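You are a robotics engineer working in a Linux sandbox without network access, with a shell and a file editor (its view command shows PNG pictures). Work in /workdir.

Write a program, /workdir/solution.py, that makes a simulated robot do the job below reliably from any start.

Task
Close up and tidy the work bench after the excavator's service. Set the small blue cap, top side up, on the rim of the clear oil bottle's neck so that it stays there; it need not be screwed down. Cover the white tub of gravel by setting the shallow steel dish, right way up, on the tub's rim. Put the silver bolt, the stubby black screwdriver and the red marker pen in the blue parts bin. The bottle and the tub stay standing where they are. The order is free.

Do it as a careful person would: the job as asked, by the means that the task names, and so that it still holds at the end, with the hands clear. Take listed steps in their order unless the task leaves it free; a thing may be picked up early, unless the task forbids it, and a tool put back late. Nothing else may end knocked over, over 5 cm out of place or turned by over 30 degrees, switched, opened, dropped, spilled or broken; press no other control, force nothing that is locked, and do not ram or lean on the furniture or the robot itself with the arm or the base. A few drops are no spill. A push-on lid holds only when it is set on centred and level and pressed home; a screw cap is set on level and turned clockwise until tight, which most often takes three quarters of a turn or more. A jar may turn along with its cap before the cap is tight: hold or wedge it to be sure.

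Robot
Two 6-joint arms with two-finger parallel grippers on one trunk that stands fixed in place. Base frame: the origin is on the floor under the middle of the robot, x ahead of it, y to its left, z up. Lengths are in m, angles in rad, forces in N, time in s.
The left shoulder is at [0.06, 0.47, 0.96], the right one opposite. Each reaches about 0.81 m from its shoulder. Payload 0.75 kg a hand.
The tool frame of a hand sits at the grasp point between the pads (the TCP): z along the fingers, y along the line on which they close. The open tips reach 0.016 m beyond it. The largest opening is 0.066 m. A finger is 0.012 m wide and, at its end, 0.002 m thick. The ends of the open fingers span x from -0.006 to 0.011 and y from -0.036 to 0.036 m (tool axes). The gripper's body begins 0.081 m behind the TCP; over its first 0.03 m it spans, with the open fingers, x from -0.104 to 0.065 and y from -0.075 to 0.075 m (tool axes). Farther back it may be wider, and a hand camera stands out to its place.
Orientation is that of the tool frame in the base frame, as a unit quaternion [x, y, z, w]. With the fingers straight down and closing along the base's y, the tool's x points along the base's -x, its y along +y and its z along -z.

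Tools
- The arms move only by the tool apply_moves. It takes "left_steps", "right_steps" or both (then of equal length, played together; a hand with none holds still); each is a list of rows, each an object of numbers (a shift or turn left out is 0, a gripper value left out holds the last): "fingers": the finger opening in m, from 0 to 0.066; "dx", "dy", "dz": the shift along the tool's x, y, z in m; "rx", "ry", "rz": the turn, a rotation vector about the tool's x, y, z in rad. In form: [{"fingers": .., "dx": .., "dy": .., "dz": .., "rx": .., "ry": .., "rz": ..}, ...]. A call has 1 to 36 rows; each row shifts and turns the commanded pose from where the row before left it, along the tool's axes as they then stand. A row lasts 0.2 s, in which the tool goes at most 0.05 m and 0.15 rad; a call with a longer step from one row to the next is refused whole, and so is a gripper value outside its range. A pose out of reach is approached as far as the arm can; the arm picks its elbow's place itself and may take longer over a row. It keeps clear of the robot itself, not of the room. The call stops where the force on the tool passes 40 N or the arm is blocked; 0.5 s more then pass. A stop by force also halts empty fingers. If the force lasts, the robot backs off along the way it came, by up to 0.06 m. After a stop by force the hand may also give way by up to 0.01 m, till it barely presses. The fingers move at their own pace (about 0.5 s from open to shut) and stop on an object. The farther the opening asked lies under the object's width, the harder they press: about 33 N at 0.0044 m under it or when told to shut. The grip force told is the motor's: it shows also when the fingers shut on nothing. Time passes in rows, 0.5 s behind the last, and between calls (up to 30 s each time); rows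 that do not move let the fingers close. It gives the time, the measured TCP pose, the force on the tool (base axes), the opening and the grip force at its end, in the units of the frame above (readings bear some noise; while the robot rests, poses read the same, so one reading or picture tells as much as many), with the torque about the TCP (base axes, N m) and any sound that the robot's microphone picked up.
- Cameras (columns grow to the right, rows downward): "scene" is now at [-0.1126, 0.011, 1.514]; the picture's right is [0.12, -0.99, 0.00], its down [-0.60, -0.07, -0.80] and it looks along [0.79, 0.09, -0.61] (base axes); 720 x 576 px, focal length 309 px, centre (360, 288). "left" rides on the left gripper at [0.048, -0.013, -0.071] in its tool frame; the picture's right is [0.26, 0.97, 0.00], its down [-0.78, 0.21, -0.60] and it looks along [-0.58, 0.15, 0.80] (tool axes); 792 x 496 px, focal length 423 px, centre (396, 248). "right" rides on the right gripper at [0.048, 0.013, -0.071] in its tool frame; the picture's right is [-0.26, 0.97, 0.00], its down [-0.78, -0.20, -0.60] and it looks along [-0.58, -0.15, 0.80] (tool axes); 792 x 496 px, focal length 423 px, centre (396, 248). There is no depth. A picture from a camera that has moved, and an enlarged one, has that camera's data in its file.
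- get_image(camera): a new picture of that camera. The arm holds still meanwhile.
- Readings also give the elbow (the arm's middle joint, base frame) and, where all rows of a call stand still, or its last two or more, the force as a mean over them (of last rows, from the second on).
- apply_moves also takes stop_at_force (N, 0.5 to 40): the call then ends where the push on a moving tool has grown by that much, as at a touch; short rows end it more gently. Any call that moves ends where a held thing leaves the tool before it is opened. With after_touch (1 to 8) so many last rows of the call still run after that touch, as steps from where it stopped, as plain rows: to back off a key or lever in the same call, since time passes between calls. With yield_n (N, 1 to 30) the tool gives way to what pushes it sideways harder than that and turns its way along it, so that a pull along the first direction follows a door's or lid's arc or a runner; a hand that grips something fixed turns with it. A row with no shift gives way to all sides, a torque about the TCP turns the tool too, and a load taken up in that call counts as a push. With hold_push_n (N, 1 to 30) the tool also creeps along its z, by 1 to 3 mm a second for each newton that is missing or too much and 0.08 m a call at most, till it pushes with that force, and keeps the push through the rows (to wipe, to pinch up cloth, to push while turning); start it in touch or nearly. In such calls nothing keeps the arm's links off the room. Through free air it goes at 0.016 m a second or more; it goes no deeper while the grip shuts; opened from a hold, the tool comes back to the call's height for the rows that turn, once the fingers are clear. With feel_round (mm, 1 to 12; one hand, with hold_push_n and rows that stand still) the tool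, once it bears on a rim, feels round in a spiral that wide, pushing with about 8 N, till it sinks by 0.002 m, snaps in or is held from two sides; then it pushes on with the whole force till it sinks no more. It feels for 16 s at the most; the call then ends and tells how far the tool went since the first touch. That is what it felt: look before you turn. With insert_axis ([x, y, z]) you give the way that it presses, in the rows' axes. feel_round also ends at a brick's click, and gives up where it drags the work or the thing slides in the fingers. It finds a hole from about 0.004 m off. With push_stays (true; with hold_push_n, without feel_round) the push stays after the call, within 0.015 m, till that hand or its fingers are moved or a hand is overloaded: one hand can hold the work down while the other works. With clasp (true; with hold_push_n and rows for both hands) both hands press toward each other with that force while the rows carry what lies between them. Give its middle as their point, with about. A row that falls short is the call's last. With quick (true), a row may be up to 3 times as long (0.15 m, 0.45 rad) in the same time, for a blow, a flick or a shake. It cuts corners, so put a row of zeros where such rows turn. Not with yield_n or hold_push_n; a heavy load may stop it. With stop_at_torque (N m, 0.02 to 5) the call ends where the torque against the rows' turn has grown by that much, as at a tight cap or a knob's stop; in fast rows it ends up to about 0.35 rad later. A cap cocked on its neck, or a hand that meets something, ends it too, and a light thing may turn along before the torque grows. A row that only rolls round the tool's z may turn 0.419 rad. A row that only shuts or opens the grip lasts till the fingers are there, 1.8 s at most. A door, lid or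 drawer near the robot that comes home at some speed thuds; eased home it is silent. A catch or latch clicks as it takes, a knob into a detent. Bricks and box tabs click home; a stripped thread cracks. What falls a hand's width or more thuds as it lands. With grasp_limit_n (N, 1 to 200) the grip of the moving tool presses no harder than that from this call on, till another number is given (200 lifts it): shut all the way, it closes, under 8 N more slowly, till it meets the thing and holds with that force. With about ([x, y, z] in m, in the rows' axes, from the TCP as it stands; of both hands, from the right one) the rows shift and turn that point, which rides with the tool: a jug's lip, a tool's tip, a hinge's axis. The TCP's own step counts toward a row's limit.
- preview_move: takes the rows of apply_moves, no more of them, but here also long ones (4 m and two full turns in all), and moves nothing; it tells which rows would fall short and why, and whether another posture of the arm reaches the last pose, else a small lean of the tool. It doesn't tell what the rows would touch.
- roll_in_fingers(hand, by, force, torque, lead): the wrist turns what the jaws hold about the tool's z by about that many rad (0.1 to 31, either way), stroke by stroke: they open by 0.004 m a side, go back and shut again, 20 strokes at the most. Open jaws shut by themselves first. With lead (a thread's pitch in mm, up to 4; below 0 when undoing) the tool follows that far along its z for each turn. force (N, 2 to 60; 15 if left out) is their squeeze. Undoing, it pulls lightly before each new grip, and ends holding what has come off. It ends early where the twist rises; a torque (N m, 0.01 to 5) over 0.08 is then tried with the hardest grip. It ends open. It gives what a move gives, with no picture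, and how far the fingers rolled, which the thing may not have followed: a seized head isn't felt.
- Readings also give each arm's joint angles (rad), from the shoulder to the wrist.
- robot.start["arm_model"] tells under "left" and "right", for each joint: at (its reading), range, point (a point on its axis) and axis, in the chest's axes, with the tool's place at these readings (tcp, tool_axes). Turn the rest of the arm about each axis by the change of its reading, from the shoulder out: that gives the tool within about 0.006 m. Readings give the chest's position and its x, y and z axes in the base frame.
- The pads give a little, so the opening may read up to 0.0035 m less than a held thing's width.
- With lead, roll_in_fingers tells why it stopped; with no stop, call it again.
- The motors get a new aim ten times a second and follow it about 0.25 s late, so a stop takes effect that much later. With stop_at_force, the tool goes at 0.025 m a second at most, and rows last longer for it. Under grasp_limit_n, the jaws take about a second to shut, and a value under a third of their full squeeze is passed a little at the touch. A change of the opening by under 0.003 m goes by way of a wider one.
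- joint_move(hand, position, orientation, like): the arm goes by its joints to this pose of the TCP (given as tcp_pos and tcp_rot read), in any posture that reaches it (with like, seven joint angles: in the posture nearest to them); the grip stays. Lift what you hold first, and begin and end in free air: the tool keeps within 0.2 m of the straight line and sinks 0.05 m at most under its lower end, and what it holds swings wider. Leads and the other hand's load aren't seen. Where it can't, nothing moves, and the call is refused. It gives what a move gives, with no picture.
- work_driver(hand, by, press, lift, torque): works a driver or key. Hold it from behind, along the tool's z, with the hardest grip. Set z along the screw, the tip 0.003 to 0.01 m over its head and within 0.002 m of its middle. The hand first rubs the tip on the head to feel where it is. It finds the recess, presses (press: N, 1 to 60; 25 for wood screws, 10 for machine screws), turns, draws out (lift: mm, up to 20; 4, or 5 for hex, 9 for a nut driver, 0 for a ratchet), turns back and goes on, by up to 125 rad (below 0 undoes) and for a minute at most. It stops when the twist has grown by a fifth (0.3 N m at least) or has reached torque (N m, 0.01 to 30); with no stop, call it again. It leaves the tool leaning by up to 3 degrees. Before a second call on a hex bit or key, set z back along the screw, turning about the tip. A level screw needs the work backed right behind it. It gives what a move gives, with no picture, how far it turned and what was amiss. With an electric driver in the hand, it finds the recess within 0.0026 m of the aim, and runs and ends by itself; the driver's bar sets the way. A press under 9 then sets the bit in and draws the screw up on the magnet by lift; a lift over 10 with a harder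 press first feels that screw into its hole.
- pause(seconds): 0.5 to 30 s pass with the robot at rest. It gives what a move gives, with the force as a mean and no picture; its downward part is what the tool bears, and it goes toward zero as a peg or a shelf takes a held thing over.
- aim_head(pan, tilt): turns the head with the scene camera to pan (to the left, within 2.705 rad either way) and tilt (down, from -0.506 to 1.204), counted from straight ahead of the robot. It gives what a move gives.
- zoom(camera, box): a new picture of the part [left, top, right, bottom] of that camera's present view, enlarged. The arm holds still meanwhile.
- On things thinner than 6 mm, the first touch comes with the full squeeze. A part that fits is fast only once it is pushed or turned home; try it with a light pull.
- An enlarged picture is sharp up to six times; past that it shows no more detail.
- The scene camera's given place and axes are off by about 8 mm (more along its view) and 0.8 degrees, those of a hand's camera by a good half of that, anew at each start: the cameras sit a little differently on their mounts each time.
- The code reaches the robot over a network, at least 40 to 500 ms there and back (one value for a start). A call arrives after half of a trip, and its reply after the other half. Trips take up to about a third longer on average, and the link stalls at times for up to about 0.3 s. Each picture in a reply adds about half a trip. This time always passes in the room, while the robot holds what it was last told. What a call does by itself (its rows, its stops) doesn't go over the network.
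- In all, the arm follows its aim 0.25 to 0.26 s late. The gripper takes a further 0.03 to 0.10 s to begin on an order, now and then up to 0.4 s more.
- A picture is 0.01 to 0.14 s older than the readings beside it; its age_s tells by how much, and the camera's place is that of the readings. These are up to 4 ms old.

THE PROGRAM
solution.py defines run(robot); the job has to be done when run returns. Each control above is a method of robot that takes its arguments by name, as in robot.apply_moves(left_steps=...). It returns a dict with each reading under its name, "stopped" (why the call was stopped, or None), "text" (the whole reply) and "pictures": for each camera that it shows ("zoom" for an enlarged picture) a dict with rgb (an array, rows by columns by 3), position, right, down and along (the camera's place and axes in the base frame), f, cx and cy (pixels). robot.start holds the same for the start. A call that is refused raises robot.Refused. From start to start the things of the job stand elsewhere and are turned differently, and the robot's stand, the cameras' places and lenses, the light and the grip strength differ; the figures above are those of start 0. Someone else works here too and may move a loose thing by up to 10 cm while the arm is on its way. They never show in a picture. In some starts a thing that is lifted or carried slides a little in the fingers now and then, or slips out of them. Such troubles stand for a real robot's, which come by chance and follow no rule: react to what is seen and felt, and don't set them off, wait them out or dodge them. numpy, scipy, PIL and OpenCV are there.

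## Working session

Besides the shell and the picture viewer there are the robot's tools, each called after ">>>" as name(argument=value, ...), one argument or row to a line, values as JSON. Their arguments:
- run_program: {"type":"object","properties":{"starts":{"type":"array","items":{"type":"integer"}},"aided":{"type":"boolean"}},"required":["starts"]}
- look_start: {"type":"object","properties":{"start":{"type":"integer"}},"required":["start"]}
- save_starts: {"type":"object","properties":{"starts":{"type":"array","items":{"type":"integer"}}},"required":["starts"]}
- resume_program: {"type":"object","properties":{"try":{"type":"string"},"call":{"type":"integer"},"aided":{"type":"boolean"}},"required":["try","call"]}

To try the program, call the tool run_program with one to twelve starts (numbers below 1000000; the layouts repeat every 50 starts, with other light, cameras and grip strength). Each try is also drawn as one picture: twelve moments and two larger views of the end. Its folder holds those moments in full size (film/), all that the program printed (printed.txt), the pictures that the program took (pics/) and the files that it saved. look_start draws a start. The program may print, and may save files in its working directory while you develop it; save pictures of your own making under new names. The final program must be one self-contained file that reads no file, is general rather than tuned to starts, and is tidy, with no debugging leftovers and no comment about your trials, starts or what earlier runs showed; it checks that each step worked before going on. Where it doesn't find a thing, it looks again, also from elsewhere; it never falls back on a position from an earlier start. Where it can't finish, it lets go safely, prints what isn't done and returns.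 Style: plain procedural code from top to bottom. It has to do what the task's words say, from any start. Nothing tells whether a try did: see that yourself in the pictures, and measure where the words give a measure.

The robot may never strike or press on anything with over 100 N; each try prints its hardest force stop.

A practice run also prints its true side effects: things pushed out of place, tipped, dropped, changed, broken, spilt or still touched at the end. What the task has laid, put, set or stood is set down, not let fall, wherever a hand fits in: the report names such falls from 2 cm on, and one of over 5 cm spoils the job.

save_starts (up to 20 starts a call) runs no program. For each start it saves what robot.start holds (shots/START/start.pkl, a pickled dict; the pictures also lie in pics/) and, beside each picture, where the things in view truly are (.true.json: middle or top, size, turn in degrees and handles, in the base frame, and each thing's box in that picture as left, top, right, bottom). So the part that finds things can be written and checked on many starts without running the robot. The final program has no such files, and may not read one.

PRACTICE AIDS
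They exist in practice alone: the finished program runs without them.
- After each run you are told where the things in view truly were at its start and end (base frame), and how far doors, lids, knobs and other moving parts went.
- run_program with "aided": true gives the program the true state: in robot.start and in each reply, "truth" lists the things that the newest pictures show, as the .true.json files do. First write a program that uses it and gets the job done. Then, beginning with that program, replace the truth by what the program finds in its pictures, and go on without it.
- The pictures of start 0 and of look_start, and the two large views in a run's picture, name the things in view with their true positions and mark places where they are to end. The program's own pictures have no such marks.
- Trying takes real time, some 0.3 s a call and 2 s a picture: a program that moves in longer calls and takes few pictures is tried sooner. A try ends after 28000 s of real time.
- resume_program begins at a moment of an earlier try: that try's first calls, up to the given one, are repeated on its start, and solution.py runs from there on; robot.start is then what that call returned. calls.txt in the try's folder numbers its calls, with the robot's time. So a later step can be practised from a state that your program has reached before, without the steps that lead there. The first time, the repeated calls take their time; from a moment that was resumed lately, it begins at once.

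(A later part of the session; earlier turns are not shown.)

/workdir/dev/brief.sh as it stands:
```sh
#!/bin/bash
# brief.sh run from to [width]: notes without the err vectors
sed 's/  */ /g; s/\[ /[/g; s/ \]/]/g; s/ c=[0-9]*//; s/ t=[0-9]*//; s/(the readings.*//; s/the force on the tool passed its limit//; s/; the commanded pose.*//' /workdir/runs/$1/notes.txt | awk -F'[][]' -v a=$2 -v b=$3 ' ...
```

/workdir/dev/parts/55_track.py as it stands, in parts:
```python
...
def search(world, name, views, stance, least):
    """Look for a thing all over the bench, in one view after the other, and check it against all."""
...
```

>>> run_program(
  starts=[272,273,275,276,277,278,280,281,283,286,287,288],
  aided=true,
)

```text
start 272: the program ran to its end; ended at 452 s after 247 calls; force stops 0; side effects: none; picture: runs/043_start272/film.png
truly, at the start (base frame, m): lid middle [0.54, -0.4, 0.908], turned -90.0 degrees; bottle of hydraulic oil middle [0.637, -0.272, 0.994], turned -92.0 degrees; steel parts dish middle [0.629, -0.055, 0.921], turned -10.0 degrees; tub of model gravel middle [0.401, -0.137, 0.943], turned 169.0 degrees; marker pen middle [0.372, 0.478, 0.909], turned -78.0 degrees; parts bin middle [0.535, 0.281, 0.962], turned -94.0 degrees; stubby screwdriver middle [0.402, 0.116, 0.916], turned -74.0 degrees; bolt middle [0.477, 0.108, 0.909], turned 90.0 degrees; kitchen scale tare button middle [0.634, 0.455, 0.919], slid to -0.0 (shut 0.0, open 0.002)
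truly, at the end (base frame, m): lid middle [0.637, -0.272, 1.086], turned -136.0 degrees; bottle of hydraulic oil middle [0.637, -0.272, 0.994], turned -92.0 degrees; steel parts dish middle [0.402, -0.137, 0.996], turned 23.0 degrees; tub of model gravel middle [0.401, -0.137, 0.943], turned 169.0 degrees; marker pen middle [0.541, 0.282, 0.913], turned -81.0 degrees; parts bin middle [0.535, 0.281, 0.962], turned -93.0 degrees; stubby screwdriver middle [0.491, 0.283, 0.92], turned 79.0 degrees; bolt middle [0.579, 0.266, 0.912], turned 91.0 degrees
truly, parts that move: kitchen scale tare button slides from 0 (shut) to 2 (open) mm: -0 at the start, -0 to -0 on the way, -0 at the end; left bench drawer slides from 0 (shut) to 340 (open) mm: 0 at the start, 0 to 0 on the way, 0 at the end; charger start key slides from 0 (shut) to 2 (open) mm: -0 at the start, -0 to -0 on the way, -0 at the end; right bench drawer slides from 0 (shut) to 340 (open) mm: 0 at the start, 0 to 0 on the way, 0 at the end; oil flow dial turns from -120 (shut) to 120 (open) degrees: 0 at the start, 0 to 0 on the way, 0 at the end; right stick turns from 0 (shut) to 25 (open) degrees: 0 at the start, 0 to 0 on the way, 0 at the end; right stick sideways turns from 0 (shut) to 25 (open) degrees: -0 at the start, -0 to -0 on the way, -0 at the end; right track lever turns from 0 (shut) to 25 (open) degrees: 0 at the start, 0 to 0 on the way, 0 at the end
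[113 t=219 c=77] Setback: the bolt is not in the fingers.
[247 t=452 c=123] end: real 1072 views 103

start 273: the program ran to its end; ended at 563 s after 247 calls; force stops 0; side effects: none; picture: runs/043_start273/film.png
truly, at the start (base frame, m): lid middle [0.54, -0.35, 0.908], turned -90.0 degrees; bottle of hydraulic oil middle [0.562, -0.236, 0.994], turned 161.0 degrees; steel parts dish middle [0.615, 0.114, 0.921], turned -22.0 degrees; tub of model gravel middle [0.549, -0.078, 0.943], turned 27.0 degrees; marker pen middle [0.499, 0.546, 0.909], turned 173.0 degrees; parts bin middle [0.584, 0.34, 0.962], turned 82.0 degrees; stubby screwdriver middle [0.422, 0.153, 0.916], turned 176.0 degrees; bolt middle [0.4, 0.072, 0.909], turned -79.0 degrees; kitchen scale tare button middle [0.634, 0.505, 0.919], slid to -0.0 (shut 0.0, open 0.002); left bench drawer middle [0.518, 0.365, 0.789], slid to 0.0 (shut 0.0, open 0.34)
truly, at the end (base frame, m): lid middle [0.562, -0.236, 1.086], turned -148.0 degrees; bottle of hydraulic oil middle [0.562, -0.236, 0.994], turned 161.0 degrees; steel parts dish middle [0.549, -0.079, 0.996], turned -15.0 degrees; tub of model gravel middle [0.549, -0.078, 0.943], turned 27.0 degrees; parts bin middle [0.584, 0.34, 0.962], turned 82.0 degrees; bolt middle [0.613, 0.365, 0.913], turned 75.0 degrees; left bench drawer middle [0.518, 0.365, 0.789], slid to 0.0 (shut 0.0, open 0.34)
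truly, parts that move: kitchen scale tare button slides from 0 (shut) to 2 (open) mm: -0 at the start, -0 to -0 on the way, -0 at the end; left bench drawer slides from 0 (shut) to 340 (open) mm: 0 at the start, 0 to 0 on the way, 0 at the end; right bench drawer slides from 0 (shut) to 340 (open) mm: 0 at the start, 0 to 0 on the way, 0 at the end; charger start key slides from 0 (shut) to 2 (open) mm: -0 at the start, -0 to -0 on the way, -0 at the end; oil flow dial turns from -120 (shut) to 120 (open) degrees: 0 at the start, 0 to 0 on the way, 0 at the end; right stick turns from 0 (shut) to 25 (open) degrees: 0 at the start, 0 to 0 on the way, 0 at the end; right stick sideways turns from 0 (shut) to 25 (open) degrees: -0 at the start, -0 to -0 on the way, -0 at the end; right track lever turns from 0 (shut) to 25 (open) degrees: 0 at the start, 0 to 0 on the way, 0 at the end
[247 t=559 c=138] end: real 1275 views 109

start 275: the program ran to its end; ended at 503 s after 232 calls; force stops 0; side effects: none; picture: runs/043_start275/film.png
truly, at the start (base frame, m): lid middle [0.54, -0.4, 0.908], turned -90.0 degrees; bottle of hydraulic oil middle [0.473, -0.257, 0.994], turned 169.0 degrees; steel parts dish middle [0.645, 0.069, 0.921], turned -176.0 degrees; tub of model gravel middle [0.591, -0.223, 0.943], turned -6.0 degrees; marker pen middle [0.417, 0.486, 0.909], turned -123.0 degrees; parts bin middle [0.53, 0.292, 0.962], turned -96.0 degrees; stubby screwdriver middle [0.505, 0.085, 0.916], turned -139.0 degrees; bolt middle [0.371, -0.006, 0.909], turned 130.0 degrees; kitchen scale tare button middle [0.634, 0.455, 0.919], slid to -0.0 (shut 0.0, open 0.002)
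truly, at the end (base frame, m): lid middle [0.473, -0.257, 1.086], turned -69.0 degrees; bottle of hydraulic oil middle [0.473, -0.257, 0.994], turned 169.0 degrees; steel parts dish middle [0.591, -0.224, 0.996], turned -166.0 degrees; tub of model gravel middle [0.591, -0.223, 0.943], turned -6.0 degrees; marker pen middle [0.53, 0.293, 0.912], turned -95.0 degrees; parts bin middle [0.53, 0.292, 0.962], turned -96.0 degrees; stubby screwdriver middle [0.481, 0.305, 0.921], turned -93.0 degrees; bolt middle [0.577, 0.314, 0.913], turned -97.0 degrees
truly, parts that move: kitchen scale tare button slides from 0 (shut) to 2 (open) mm: -0 at the start, -0 to -0 on the way, -0 at the end; left bench drawer slides from 0 (shut) to 340 (open) mm: 0 at the start, 0 to 0 on the way, 0 at the end; charger start key slides from 0 (shut) to 2 (open) mm: -0 at the start, -0 to -0 on the way, -0 at the end; right bench drawer slides from 0 (shut) to 340 (open) mm: 0 at the start, 0 to 0 on the way, 0 at the end; oil flow dial turns from -120 (shut) to 120 (open) degrees: 0 at the start, 0 to 0 on the way, 0 at the end; transmitter power switch slides from -12 (shut) to 0 (open) mm: -0 at the start, -0 to -0 on the way, -0 at the end; right stick turns from 0 (shut) to 25 (open) degrees: 0 at the start, 0 to 0 on the way, 0 at the end; right stick sideways turns from 0 (shut) to 25 (open) degrees: -0 at the start, -0 to -0 on the way, -0 at the end
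[232 t=500 c=133] end: real 1174 views 106

start 276: the program ran to its end; ended at 559 s after 255 calls; force stops 0; side effects: none; picture: runs/043_start276/film.png
truly, at the start (base frame, m): lid middle [0.44, -0.6, 0.908], turned -90.0 degrees; bottle of hydraulic oil middle [0.393, -0.452, 0.994], turned 112.0 degrees; steel parts dish middle [0.508, -0.15, 0.921], turned 92.0 degrees; tub of model gravel middle [0.33, -0.3, 0.943], turned -26.0 degrees; marker pen middle [0.41, 0.33, 0.909], turned 149.0 degrees; parts bin middle [0.361, 0.12, 0.962], turned 40.0 degrees; stubby screwdriver middle [0.308, -0.067, 0.916], turned 3.0 degrees; bolt middle [0.312, -0.159, 0.909], turned -35.0 degrees; kitchen scale middle [0.62, 0.31, 0.909], turned -90.0 degrees
truly, at the end (base frame, m): lid middle [0.393, -0.452, 1.086], turned 136.0 degrees; bottle of hydraulic oil middle [0.393, -0.452, 0.994], turned 112.0 degrees; steel parts dish middle [0.332, -0.302, 0.996], turned 33.0 degrees; tub of model gravel middle [0.33, -0.3, 0.943], turned -26.0 degrees; marker pen middle [0.344, 0.137, 0.913], turned -115.0 degrees; parts bin middle [0.361, 0.12, 0.962], turned 40.0 degrees; stubby screwdriver middle [0.384, 0.087, 0.92], turned -137.0 degrees; bolt middle [0.285, 0.165, 0.91], turned -152.0 degrees; right bench drawer middle [0.418, -0.47, 0.789], slid to 0.0 (shut 0.0, open 0.34); kitchen scale middle [0.62, 0.31, 0.909], turned -90.0 degrees
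truly, parts that move: right bench drawer slides from 0 (shut) to 340 (open) mm: 0 at the start, 0 to 0 on the way, 0 at the end; kitchen scale tare button slides from 0 (shut) to 2 (open) mm: -0 at the start, -0 to -0 on the way, -0 at the end; charger start key slides from 0 (shut) to 2 (open) mm: -0 at the start, -0 to -0 on the way, -0 at the end; left bench drawer slides from 0 (shut) to 340 (open) mm: 0 at the start, 0 to 0 on the way, 0 at the end; oil flow dial turns from -120 (shut) to 120 (open) degrees: 0 at the start, 0 to 0 on the way, 0 at the end; right stick turns from 0 (shut) to 25 (open) degrees: 0 at the start, 0 to 0 on the way, 0 at the end; right stick sideways turns from 0 (shut) to 25 (open) degrees: -0 at the start, -0 to -0 on the way, -0 at the end; left stick sideways turns from 0 (shut) to 25 (open) degrees: -0 at the start, -0 to -0 on the way, -0 at the end
[255 t=557 c=199] end: real 1415 views 106

start 277: the program ran to its end; ended at 487 s after 236 calls; force stops 0; side effects: none; picture: runs/043_start277/film.png
truly, at the start (base frame, m): lid middle [0.54, -0.4, 0.908], turned -90.0 degrees; bottle of hydraulic oil middle [0.487, -0.28, 0.994], turned -47.0 degrees; steel parts dish middle [0.62, 0.06, 0.921], turned -90.0 degrees; tub of model gravel middle [0.603, -0.145, 0.943], turned -100.0 degrees; marker pen middle [0.513, 0.451, 0.909], turned 171.0 degrees; parts bin middle [0.478, 0.274, 0.962], turned 117.0 degrees; stubby screwdriver middle [0.481, 0.117, 0.916], turned -1.0 degrees; bolt middle [0.465, 0.051, 0.909], turned 111.0 degrees; kitchen scale tare button middle [0.634, 0.455, 0.919], slid to -0.0 (shut 0.0, open 0.002)
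truly, at the end (base frame, m): lid middle [0.487, -0.28, 1.086], turned -171.0 degrees; bottle of hydraulic oil middle [0.487, -0.28, 0.994], turned -47.0 degrees; steel parts dish middle [0.602, -0.144, 0.996], turned -140.0 degrees; tub of model gravel middle [0.603, -0.145, 0.943], turned -100.0 degrees; marker pen middle [0.511, 0.292, 0.913], turned -73.0 degrees; parts bin middle [0.478, 0.276, 0.962], turned 117.0 degrees; stubby screwdriver middle [0.473, 0.284, 0.92], turned 112.0 degrees; bolt middle [0.538, 0.336, 0.913], turned -74.0 degrees
truly, parts that move: kitchen scale tare button slides from 0 (shut) to 2 (open) mm: -0 at the start, -0 to -0 on the way, -0 at the end; left bench drawer slides from 0 (shut) to 340 (open) mm: 0 at the start, 0 to 0 on the way, 0 at the end; charger start key slides from 0 (shut) to 2 (open) mm: -0 at the start, -0 to -0 on the way, -0 at the end; right bench drawer slides from 0 (shut) to 340 (open) mm: 0 at the start, 0 to 0 on the way, 0 at the end; oil flow dial turns from -120 (shut) to 120 (open) degrees: 0 at the start, 0 to 0 on the way, 0 at the end; transmitter power switch slides from -12 (shut) to 0 (open) mm: -0 at the start, -0 to -0 on the way, -0 at the end; right stick turns from 0 (shut) to 25 (open) degrees: 0 at the start, 0 to 0 on the way, 0 at the end; right stick sideways turns from 0 (shut) to 25 (open) degrees: -0 at the start, -0 to -0 on the way, -0 at the end
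[236 t=486 c=152] end: real 1222 views 105

start 278: the program ran to its end; ended at 1171 s after 485 calls; force stops 0; side effects: nut dish bolt8 on the floor; picture: runs/043_start278/film.png
truly, at the start (base frame, m): lid middle [0.59, -0.4, 0.908], turned -90.0 degrees; bottle of hydraulic oil middle [0.522, -0.261, 0.994], turned 150.0 degrees; steel parts dish middle [0.65, 0.067, 0.921], turned -70.0 degrees; tub of model gravel middle [0.576, -0.13, 0.943], turned 81.0 degrees; marker pen middle [0.587, 0.486, 0.909], turned -81.0 degrees; parts bin middle [0.626, 0.273, 0.962], turned 84.0 degrees; stubby screwdriver middle [0.51, 0.101, 0.916], turned -109.0 degrees; bolt middle [0.462, -0.051, 0.909], turned 7.0 degrees
truly, at the end (base frame, m): lid middle [0.522, -0.261, 1.086], turned -123.0 degrees; bottle of hydraulic oil middle [0.522, -0.261, 0.994], turned 150.0 degrees; steel parts dish middle [0.577, -0.131, 0.996], turned -130.0 degrees; tub of model gravel middle [0.576, -0.13, 0.943], turned 81.0 degrees; parts bin middle [0.626, 0.273, 0.962], turned 84.0 degrees; stubby screwdriver middle [0.647, 0.265, 0.92], turned -114.0 degrees
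truly, parts that move: kitchen scale tare button slides from 0 (shut) to 2 (open) mm: -0 at the start, -0 to -0 on the way, -0 at the end; left bench drawer slides from 0 (shut) to 340 (open) mm: 0 at the start, 0 to 0 on the way, 0 at the end; right bench drawer slides from 0 (shut) to 340 (open) mm: 0 at the start, 0 to 0 on the way, 0 at the end; charger start key slides from 0 (shut) to 2 (open) mm: -0 at the start, -0 to -0 on the way, -0 at the end; oil flow dial turns from -120 (shut) to 120 (open) degrees: 0 at the start, 0 to 0 on the way, 0 at the end; transmitter power switch slides from -12 (shut) to 0 (open) mm: -0 at the start, -0 to -0 on the way, -0 at the end; right stick turns from 0 (shut) to 25 (open) degrees: 0 at the start, 0 to 0 on the way, 0 at the end; right stick sideways turns from 0 (shut) to 25 (open) degrees: -0 at the start, -0 to -0 on the way, -0 at the end
[111 t=264 c=93] Setback: the bolt has to be gripped in another way.
[122 t=316 c=133] Setback: the bolt is not in the fingers.
[129 t=354 c=166] Setback: the bolt has to be gripped in another way.
[138 t=408 c=220] Setback: the bolt has to be gripped in another way.
[189 t=538 c=308] Setback: the left arm was stopped: stopped in row 9 (left hand): the held thing left the tool; the commanded pose is now the measured one.
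[322 t=852 c=491] Setback: the left arm was stopped: stopped in row 21 (left hand): the held thing left the tool; the commanded pose is now the measured one.
[449 t=1123 c=570] Setback: the cap did not stay where it was put.
[485 t=1169 c=581] end: real 2477 views 186

start 280: the program ran to its end; ended at 523 s after 244 calls; force stops 0; side effects: none; picture: runs/043_start280/film.png
truly, at the start (base frame, m): lid middle [0.54, -0.35, 0.908], turned -90.0 degrees; bottle of hydraulic oil middle [0.45, -0.316, 0.994], turned 3.0 degrees; steel parts dish middle [0.618, 0.119, 0.921], turned 169.0 degrees; tub of model gravel middle [0.554, -0.156, 0.943], turned -153.0 degrees; marker pen middle [0.461, 0.521, 0.909], turned 175.0 degrees; parts bin middle [0.587, 0.328, 0.962], turned 90.0 degrees; stubby screwdriver middle [0.446, 0.177, 0.916], turned -179.0 degrees; bolt middle [0.416, 0.102, 0.909], turned -52.0 degrees
truly, at the end (base frame, m): lid middle [0.45, -0.316, 1.086], turned 137.0 degrees; bottle of hydraulic oil middle [0.45, -0.316, 0.994], turned 3.0 degrees; steel parts dish middle [0.557, -0.156, 0.996], turned 106.0 degrees; tub of model gravel middle [0.554, -0.156, 0.943], turned -153.0 degrees; parts bin middle [0.587, 0.328, 0.962], turned 90.0 degrees; stubby screwdriver middle [0.633, 0.334, 0.92], turned -89.0 degrees; left bench drawer middle [0.518, 0.365, 0.789], slid to 0.0 (shut 0.0, open 0.34)
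truly, parts that move: left bench drawer slides from 0 (shut) to 340 (open) mm: 0 at the start, 0 to 0 on the way, 0 at the end; kitchen scale tare button slides from 0 (shut) to 2 (open) mm: -0 at the start, -0 to -0 on the way, -0 at the end; right bench drawer slides from 0 (shut) to 340 (open) mm: 0 at the start, 0 to 0 on the way, 0 at the end; oil flow dial turns from -120 (shut) to 120 (open) degrees: 0 at the start, 0 to 0 on the way, 0 at the end; charger start key slides from 0 (shut) to 2 (open) mm: -0 at the start, -0 to -0 on the way, -0 at the end; right stick turns from 0 (shut) to 25 (open) degrees: 0 at the start, 0 to 0 on the way, 0 at the end; right stick sideways turns from 0 (shut) to 25 (open) degrees: -0 at the start, -0 to -0 on the way, -0 at the end; left stick sideways turns from 0 (shut) to 25 (open) degrees: -0 at the start, -0 to -0 on the way, -0 at the end
[244 t=520 c=149] end: real 1245 views 107

start 281: the program ran to its end; ended at 501 s after 245 calls; force stops 0; side effects: none; picture: runs/043_start281/film.png
truly, at the start (base frame, m): lid middle [0.49, -0.35, 0.908], turned -90.0 degrees; bottle of hydraulic oil middle [0.412, -0.234, 0.994], turned 1.0 degrees; steel parts dish middle [0.558, 0.11, 0.921], turned -160.0 degrees; tub of model gravel middle [0.491, -0.087, 0.943], turned -73.0 degrees; marker pen middle [0.356, 0.545, 0.909], turned 26.0 degrees; parts bin middle [0.435, 0.365, 0.962], turned 100.0 degrees; stubby screwdriver middle [0.378, 0.166, 0.916], turned 81.0 degrees; bolt middle [0.394, 0.056, 0.909], turned 158.0 degrees; kitchen scale tare button middle [0.584, 0.505, 0.919], slid to -0.0 (shut 0.0, open 0.002); left bench drawer middle [0.468, 0.365, 0.789], slid to 0.0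 (shut 0.0, open 0.34)
truly, at the end (base frame, m): lid middle [0.412, -0.234, 1.086], turned 60.0 degrees; bottle of hydraulic oil middle [0.412, -0.234, 0.994], turned 1.0 degrees; steel parts dish middle [0.49, -0.089, 0.996], turned 146.0 degrees; tub of model gravel middle [0.491, -0.087, 0.943], turned -73.0 degrees; marker pen middle [0.421, 0.364, 0.913], turned 75.0 degrees; parts bin middle [0.435, 0.365, 0.962], turned 100.0 degrees; stubby screwdriver middle [0.471, 0.364, 0.92], turned 101.0 degrees; left bench drawer middle [0.468, 0.365, 0.789], slid to 0.0 (shut 0.0, open 0.34)
truly, parts that move: kitchen scale tare button slides from 0 (shut) to 2 (open) mm: -0 at the start, -0 to -0 on the way, -0 at the end; left bench drawer slides from 0 (shut) to 340 (open) mm: 0 at the start, 0 to 0 on the way, 0 at the end; charger start key slides from 0 (shut) to 2 (open) mm: -0 at the start, -0 to -0 on the way, -0 at the end; right bench drawer slides from 0 (shut) to 340 (open) mm: 0 at the start, 0 to 0 on the way, 0 at the end; oil flow dial turns from -120 (shut) to 120 (open) degrees: 0 at the start, 0 to 0 on the way, 0 at the end; transmitter power switch slides from -12 (shut) to 0 (open) mm: -0 at the start, -0 to -0 on the way, -0 at the end; right stick turns from 0 (shut) to 25 (open) degrees: 0 at the start, 0 to 0 on the way, 0 at the end; right stick sideways turns from 0 (shut) to 25 (open) degrees: -0 at the start, -0 to -0 on the way, -0 at the end
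[141 t=310 c=102] Setback: the left arm was stopped: stopped in row 8 (left hand): the held thing left the tool; the commanded pose is now the measured one.
[245 t=499 c=137] end: real 1161 views 105

start 283: the program ran to its end; ended at 531 s after 256 calls; force stops 0; side effects: none; picture: runs/043_start283/film.png
truly, at the start (base frame, m): lid middle [0.54, -0.4, 0.908], turned -90.0 degrees; bottle of hydraulic oil middle [0.495, -0.218, 0.994], turned 172.0 degrees; steel parts dish middle [0.62, 0.06, 0.921], turned -90.0 degrees; tub of model gravel middle [0.54, -0.1, 0.943], turned -90.0 degrees; marker pen middle [0.489, 0.442, 0.909], turned -124.0 degrees; parts bin middle [0.624, 0.252, 0.962], turned 91.0 degrees; stubby screwdriver middle [0.482, 0.1, 0.916], turned -112.0 degrees; bolt middle [0.438, -0.067, 0.909], turned -136.0 degrees; kitchen scale tare button middle [0.634, 0.455, 0.919], slid to -0.0 (shut 0.0, open 0.002)
truly, at the end (base frame, m): lid middle [0.495, -0.218, 1.086], turned -47.0 degrees; bottle of hydraulic oil middle [0.495, -0.218, 0.994], turned 172.0 degrees; steel parts dish middle [0.54, -0.101, 0.996], turned -107.0 degrees; tub of model gravel middle [0.54, -0.1, 0.943], turned -90.0 degrees; parts bin middle [0.621, 0.252, 0.962], turned 91.0 degrees; stubby screwdriver middle [0.665, 0.252, 0.921], turned 99.0 degrees
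truly, parts that move: kitchen scale tare button slides from 0 (shut) to 2 (open) mm: -0 at the start, -0 to -0 on the way, -0 at the end; left bench drawer slides from 0 (shut) to 340 (open) mm: 0 at the start, 0 to 0 on the way, 0 at the end; charger start key slides from 0 (shut) to 2 (open) mm: -0 at the start, -0 to -0 on the way, -0 at the end; right bench drawer slides from 0 (shut) to 340 (open) mm: 0 at the start, 0 to 0 on the way, 0 at the end; oil flow dial turns from -120 (shut) to 120 (open) degrees: 0 at the start, 0 to 0 on the way, 0 at the end; right stick turns from 0 (shut) to 25 (open) degrees: 0 at the start, 0 to 0 on the way, 0 at the end; right stick sideways turns from 0 (shut) to 25 (open) degrees: -0 at the start, -0 to -0 on the way, -0 at the end; left stick sideways turns from 0 (shut) to 25 (open) degrees: -0 at the start, -0 to -0 on the way, -0 at the end
[256 t=530 c=296] end: real 1588 views 115

start 286: the program ran to its end; ended at 468 s after 235 calls; force stops 0; side effects: none; picture: runs/043_start286/film.png
truly, at the start (base frame, m): lid middle [0.59, -0.4, 0.908], turned -90.0 degrees; bottle of hydraulic oil middle [0.511, -0.216, 0.994], turned 168.0 degrees; steel parts dish middle [0.67, 0.06, 0.921], turned -90.0 degrees; tub of model gravel middle [0.487, -0.08, 0.943], turned -155.0 degrees; marker pen middle [0.569, 0.519, 0.909], turned 171.0 degrees; parts bin middle [0.639, 0.315, 0.962], turned 89.0 degrees; stubby screwdriver middle [0.427, 0.151, 0.916], turned -118.0 degrees; bolt middle [0.511, 0.101, 0.909], turned -52.0 degrees
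truly, at the end (base frame, m): lid middle [0.511, -0.216, 1.086], turned -126.0 degrees; bottle of hydraulic oil middle [0.511, -0.216, 0.994], turned 168.0 degrees; steel parts dish middle [0.489, -0.081, 0.996], turned -109.0 degrees; tub of model gravel middle [0.487, -0.08, 0.943], turned -155.0 degrees; parts bin middle [0.639, 0.315, 0.962], turned 89.0 degrees; bolt middle [0.697, 0.342, 0.911], turned 74.0 degrees
truly, parts that move: kitchen scale tare button slides from 0 (shut) to 2 (open) mm: -0 at the start, -0 to -0 on the way, -0 at the end; left bench drawer slides from 0 (shut) to 340 (open) mm: 0 at the start, 0 to 0 on the way, 0 at the end; charger start key slides from 0 (shut) to 2 (open) mm: -0 at the start, -0 to -0 on the way, -0 at the end; right bench drawer slides from 0 (shut) to 340 (open) mm: 0 at the start, 0 to 0 on the way, 0 at the end; oil flow dial turns from -120 (shut) to 120 (open) degrees: 0 at the start, 0 to 0 on the way, 0 at the end; right stick turns from 0 (shut) to 25 (open) degrees: 0 at the start, 0 to 0 on the way, 0 at the end; right stick sideways turns from 0 (shut) to 25 (open) degrees: -0 at the start, -0 to -0 on the way, -0 at the end; right track lever turns from 0 (shut) to 25 (open) degrees: 0 at the start, 0 to 0 on the way, 0 at the end
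[235 t=466 c=148] end: real 1214 views 105

start 287: the program ran to its end; ended at 416 s after 204 calls; force stops 0; side effects: none; picture: runs/043_start287/film.png
truly, at the start (base frame, m): lid middle [0.54, -0.5, 0.908], turned -90.0 degrees; bottle of hydraulic oil middle [0.459, -0.496, 0.994], turned 58.0 degrees; steel parts dish middle [0.62, -0.04, 0.921], turned -90.0 degrees; tub of model gravel middle [0.41, -0.221, 0.943], turned -119.0 degrees; marker pen middle [0.495, 0.35, 0.909], turned 20.0 degrees; parts bin middle [0.517, 0.215, 0.962], turned 96.0 degrees; stubby screwdriver middle [0.506, -0.04, 0.916], turned 88.0 degrees; bolt middle [0.48, 0.034, 0.909], turned 176.0 degrees; kitchen scale tare button middle [0.634, 0.355, 0.919], slid to -0.0 (shut 0.0, open 0.002)
truly, at the end (base frame, m): lid middle [0.459, -0.496, 1.086], turned 116.0 degrees; bottle of hydraulic oil middle [0.459, -0.496, 0.994], turned 58.0 degrees; steel parts dish middle [0.411, -0.222, 0.996], turned -122.0 degrees; tub of model gravel middle [0.41, -0.221, 0.943], turned -119.0 degrees; marker pen middle [0.485, 0.212, 0.913], turned -46.0 degrees; parts bin middle [0.517, 0.215, 0.962], turned 96.0 degrees; stubby screwdriver middle [0.567, 0.211, 0.92], turned 98.0 degrees; bolt middle [0.524, 0.247, 0.913], turned -85.0 degrees; right bench drawer middle [0.518, -0.37, 0.789], slid to 0.0 (shut 0.0, open 0.34)
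truly, parts that move: kitchen scale tare button slides from 0 (shut) to 2 (open) mm: -0 at the start, -0 to -0 on the way, -0 at the end; right bench drawer slides from 0 (shut) to 340 (open) mm: 0 at the start, 0 to 0 on the way, 0 at the end; left bench drawer slides from 0 (shut) to 340 (open) mm: 0 at the start, 0 to 0 on the way, 0 at the end; charger start key slides from 0 (shut) to 2 (open) mm: -0 at the start, -0 to -0 on the way, -0 at the end; oil flow dial turns from -120 (shut) to 120 (open) degrees: 0 at the start, 0 to 0 on the way, 0 at the end; right stick sideways turns from 0 (shut) to 25 (open) degrees: -0 at the start, -0 to -0 on the way, -0 at the end; right track lever turns from 0 (shut) to 25 (open) degrees: 0 at the start, 0 to 0 on the way, 0 at the end; transmitter power switch slides from -12 (shut) to 0 (open) mm: -0 at the start, -0 to -0 on the way, -0 at the end
[204 t=415 c=130] end: real 1070 views 91

start 288: the program ran to its end; ended at 589 s after 270 calls; force stops 1, the hardest at 40 N; side effects: none; picture: runs/043_start288/film.png
truly, at the start (base frame, m): lid middle [0.59, -0.35, 0.908], turned -90.0 degrees; bottle of hydraulic oil middle [0.676, -0.28, 0.994], turned -9.0 degrees; steel parts dish middle [0.67, 0.11, 0.921], turned -90.0 degrees; tub of model gravel middle [0.497, -0.117, 0.943], turned -102.0 degrees; marker pen middle [0.539, 0.505, 0.909], turned -5.0 degrees; parts bin middle [0.674, 0.333, 0.962], turned 112.0 degrees; stubby screwdriver middle [0.45, 0.284, 0.916], turned -64.0 degrees; bolt middle [0.52, 0.082, 0.909], turned 21.0 degrees
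truly, at the end (base frame, m): lid middle [0.676, -0.28, 1.086], turned -64.0 degrees; bottle of hydraulic oil middle [0.676, -0.28, 0.994], turned -9.0 degrees; steel parts dish middle [0.499, -0.117, 0.996], turned -115.0 degrees; tub of model gravel middle [0.497, -0.117, 0.943], turned -102.0 degrees; parts bin middle [0.674, 0.333, 0.962], turned 111.0 degrees; stubby screwdriver middle [0.717, 0.335, 0.92], turned 131.0 degrees
truly, parts that move: kitchen scale tare button slides from 0 (shut) to 2 (open) mm: -0 at the start, -0 to -0 on the way, -0 at the end; left bench drawer slides from 0 (shut) to 340 (open) mm: 0 at the start, 0 to 0 on the way, 0 at the end; right bench drawer slides from 0 (shut) to 340 (open) mm: 0 at the start, 0 to 0 on the way, 0 at the end; charger start key slides from 0 (shut) to 2 (open) mm: -0 at the start, -0 to -0 on the way, -0 at the end; oil flow dial turns from -120 (shut) to 120 (open) degrees: 0 at the start, 0 to 0 on the way, 0 at the end; right stick sideways turns from 0 (shut) to 25 (open) degrees: -0 at the start, -0 to -0 on the way, -0 at the end; left stick sideways turns from 0 (shut) to 25 (open) degrees: -0 at the start, -0 to -0 on the way, -0 at the end; transmitter power switch slides from -12 (shut) to 0 (open) mm: -0 at the start, -0 to -0 on the way, -0 at the end
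[270 t=586 c=236] end: real 1473 views 117
```

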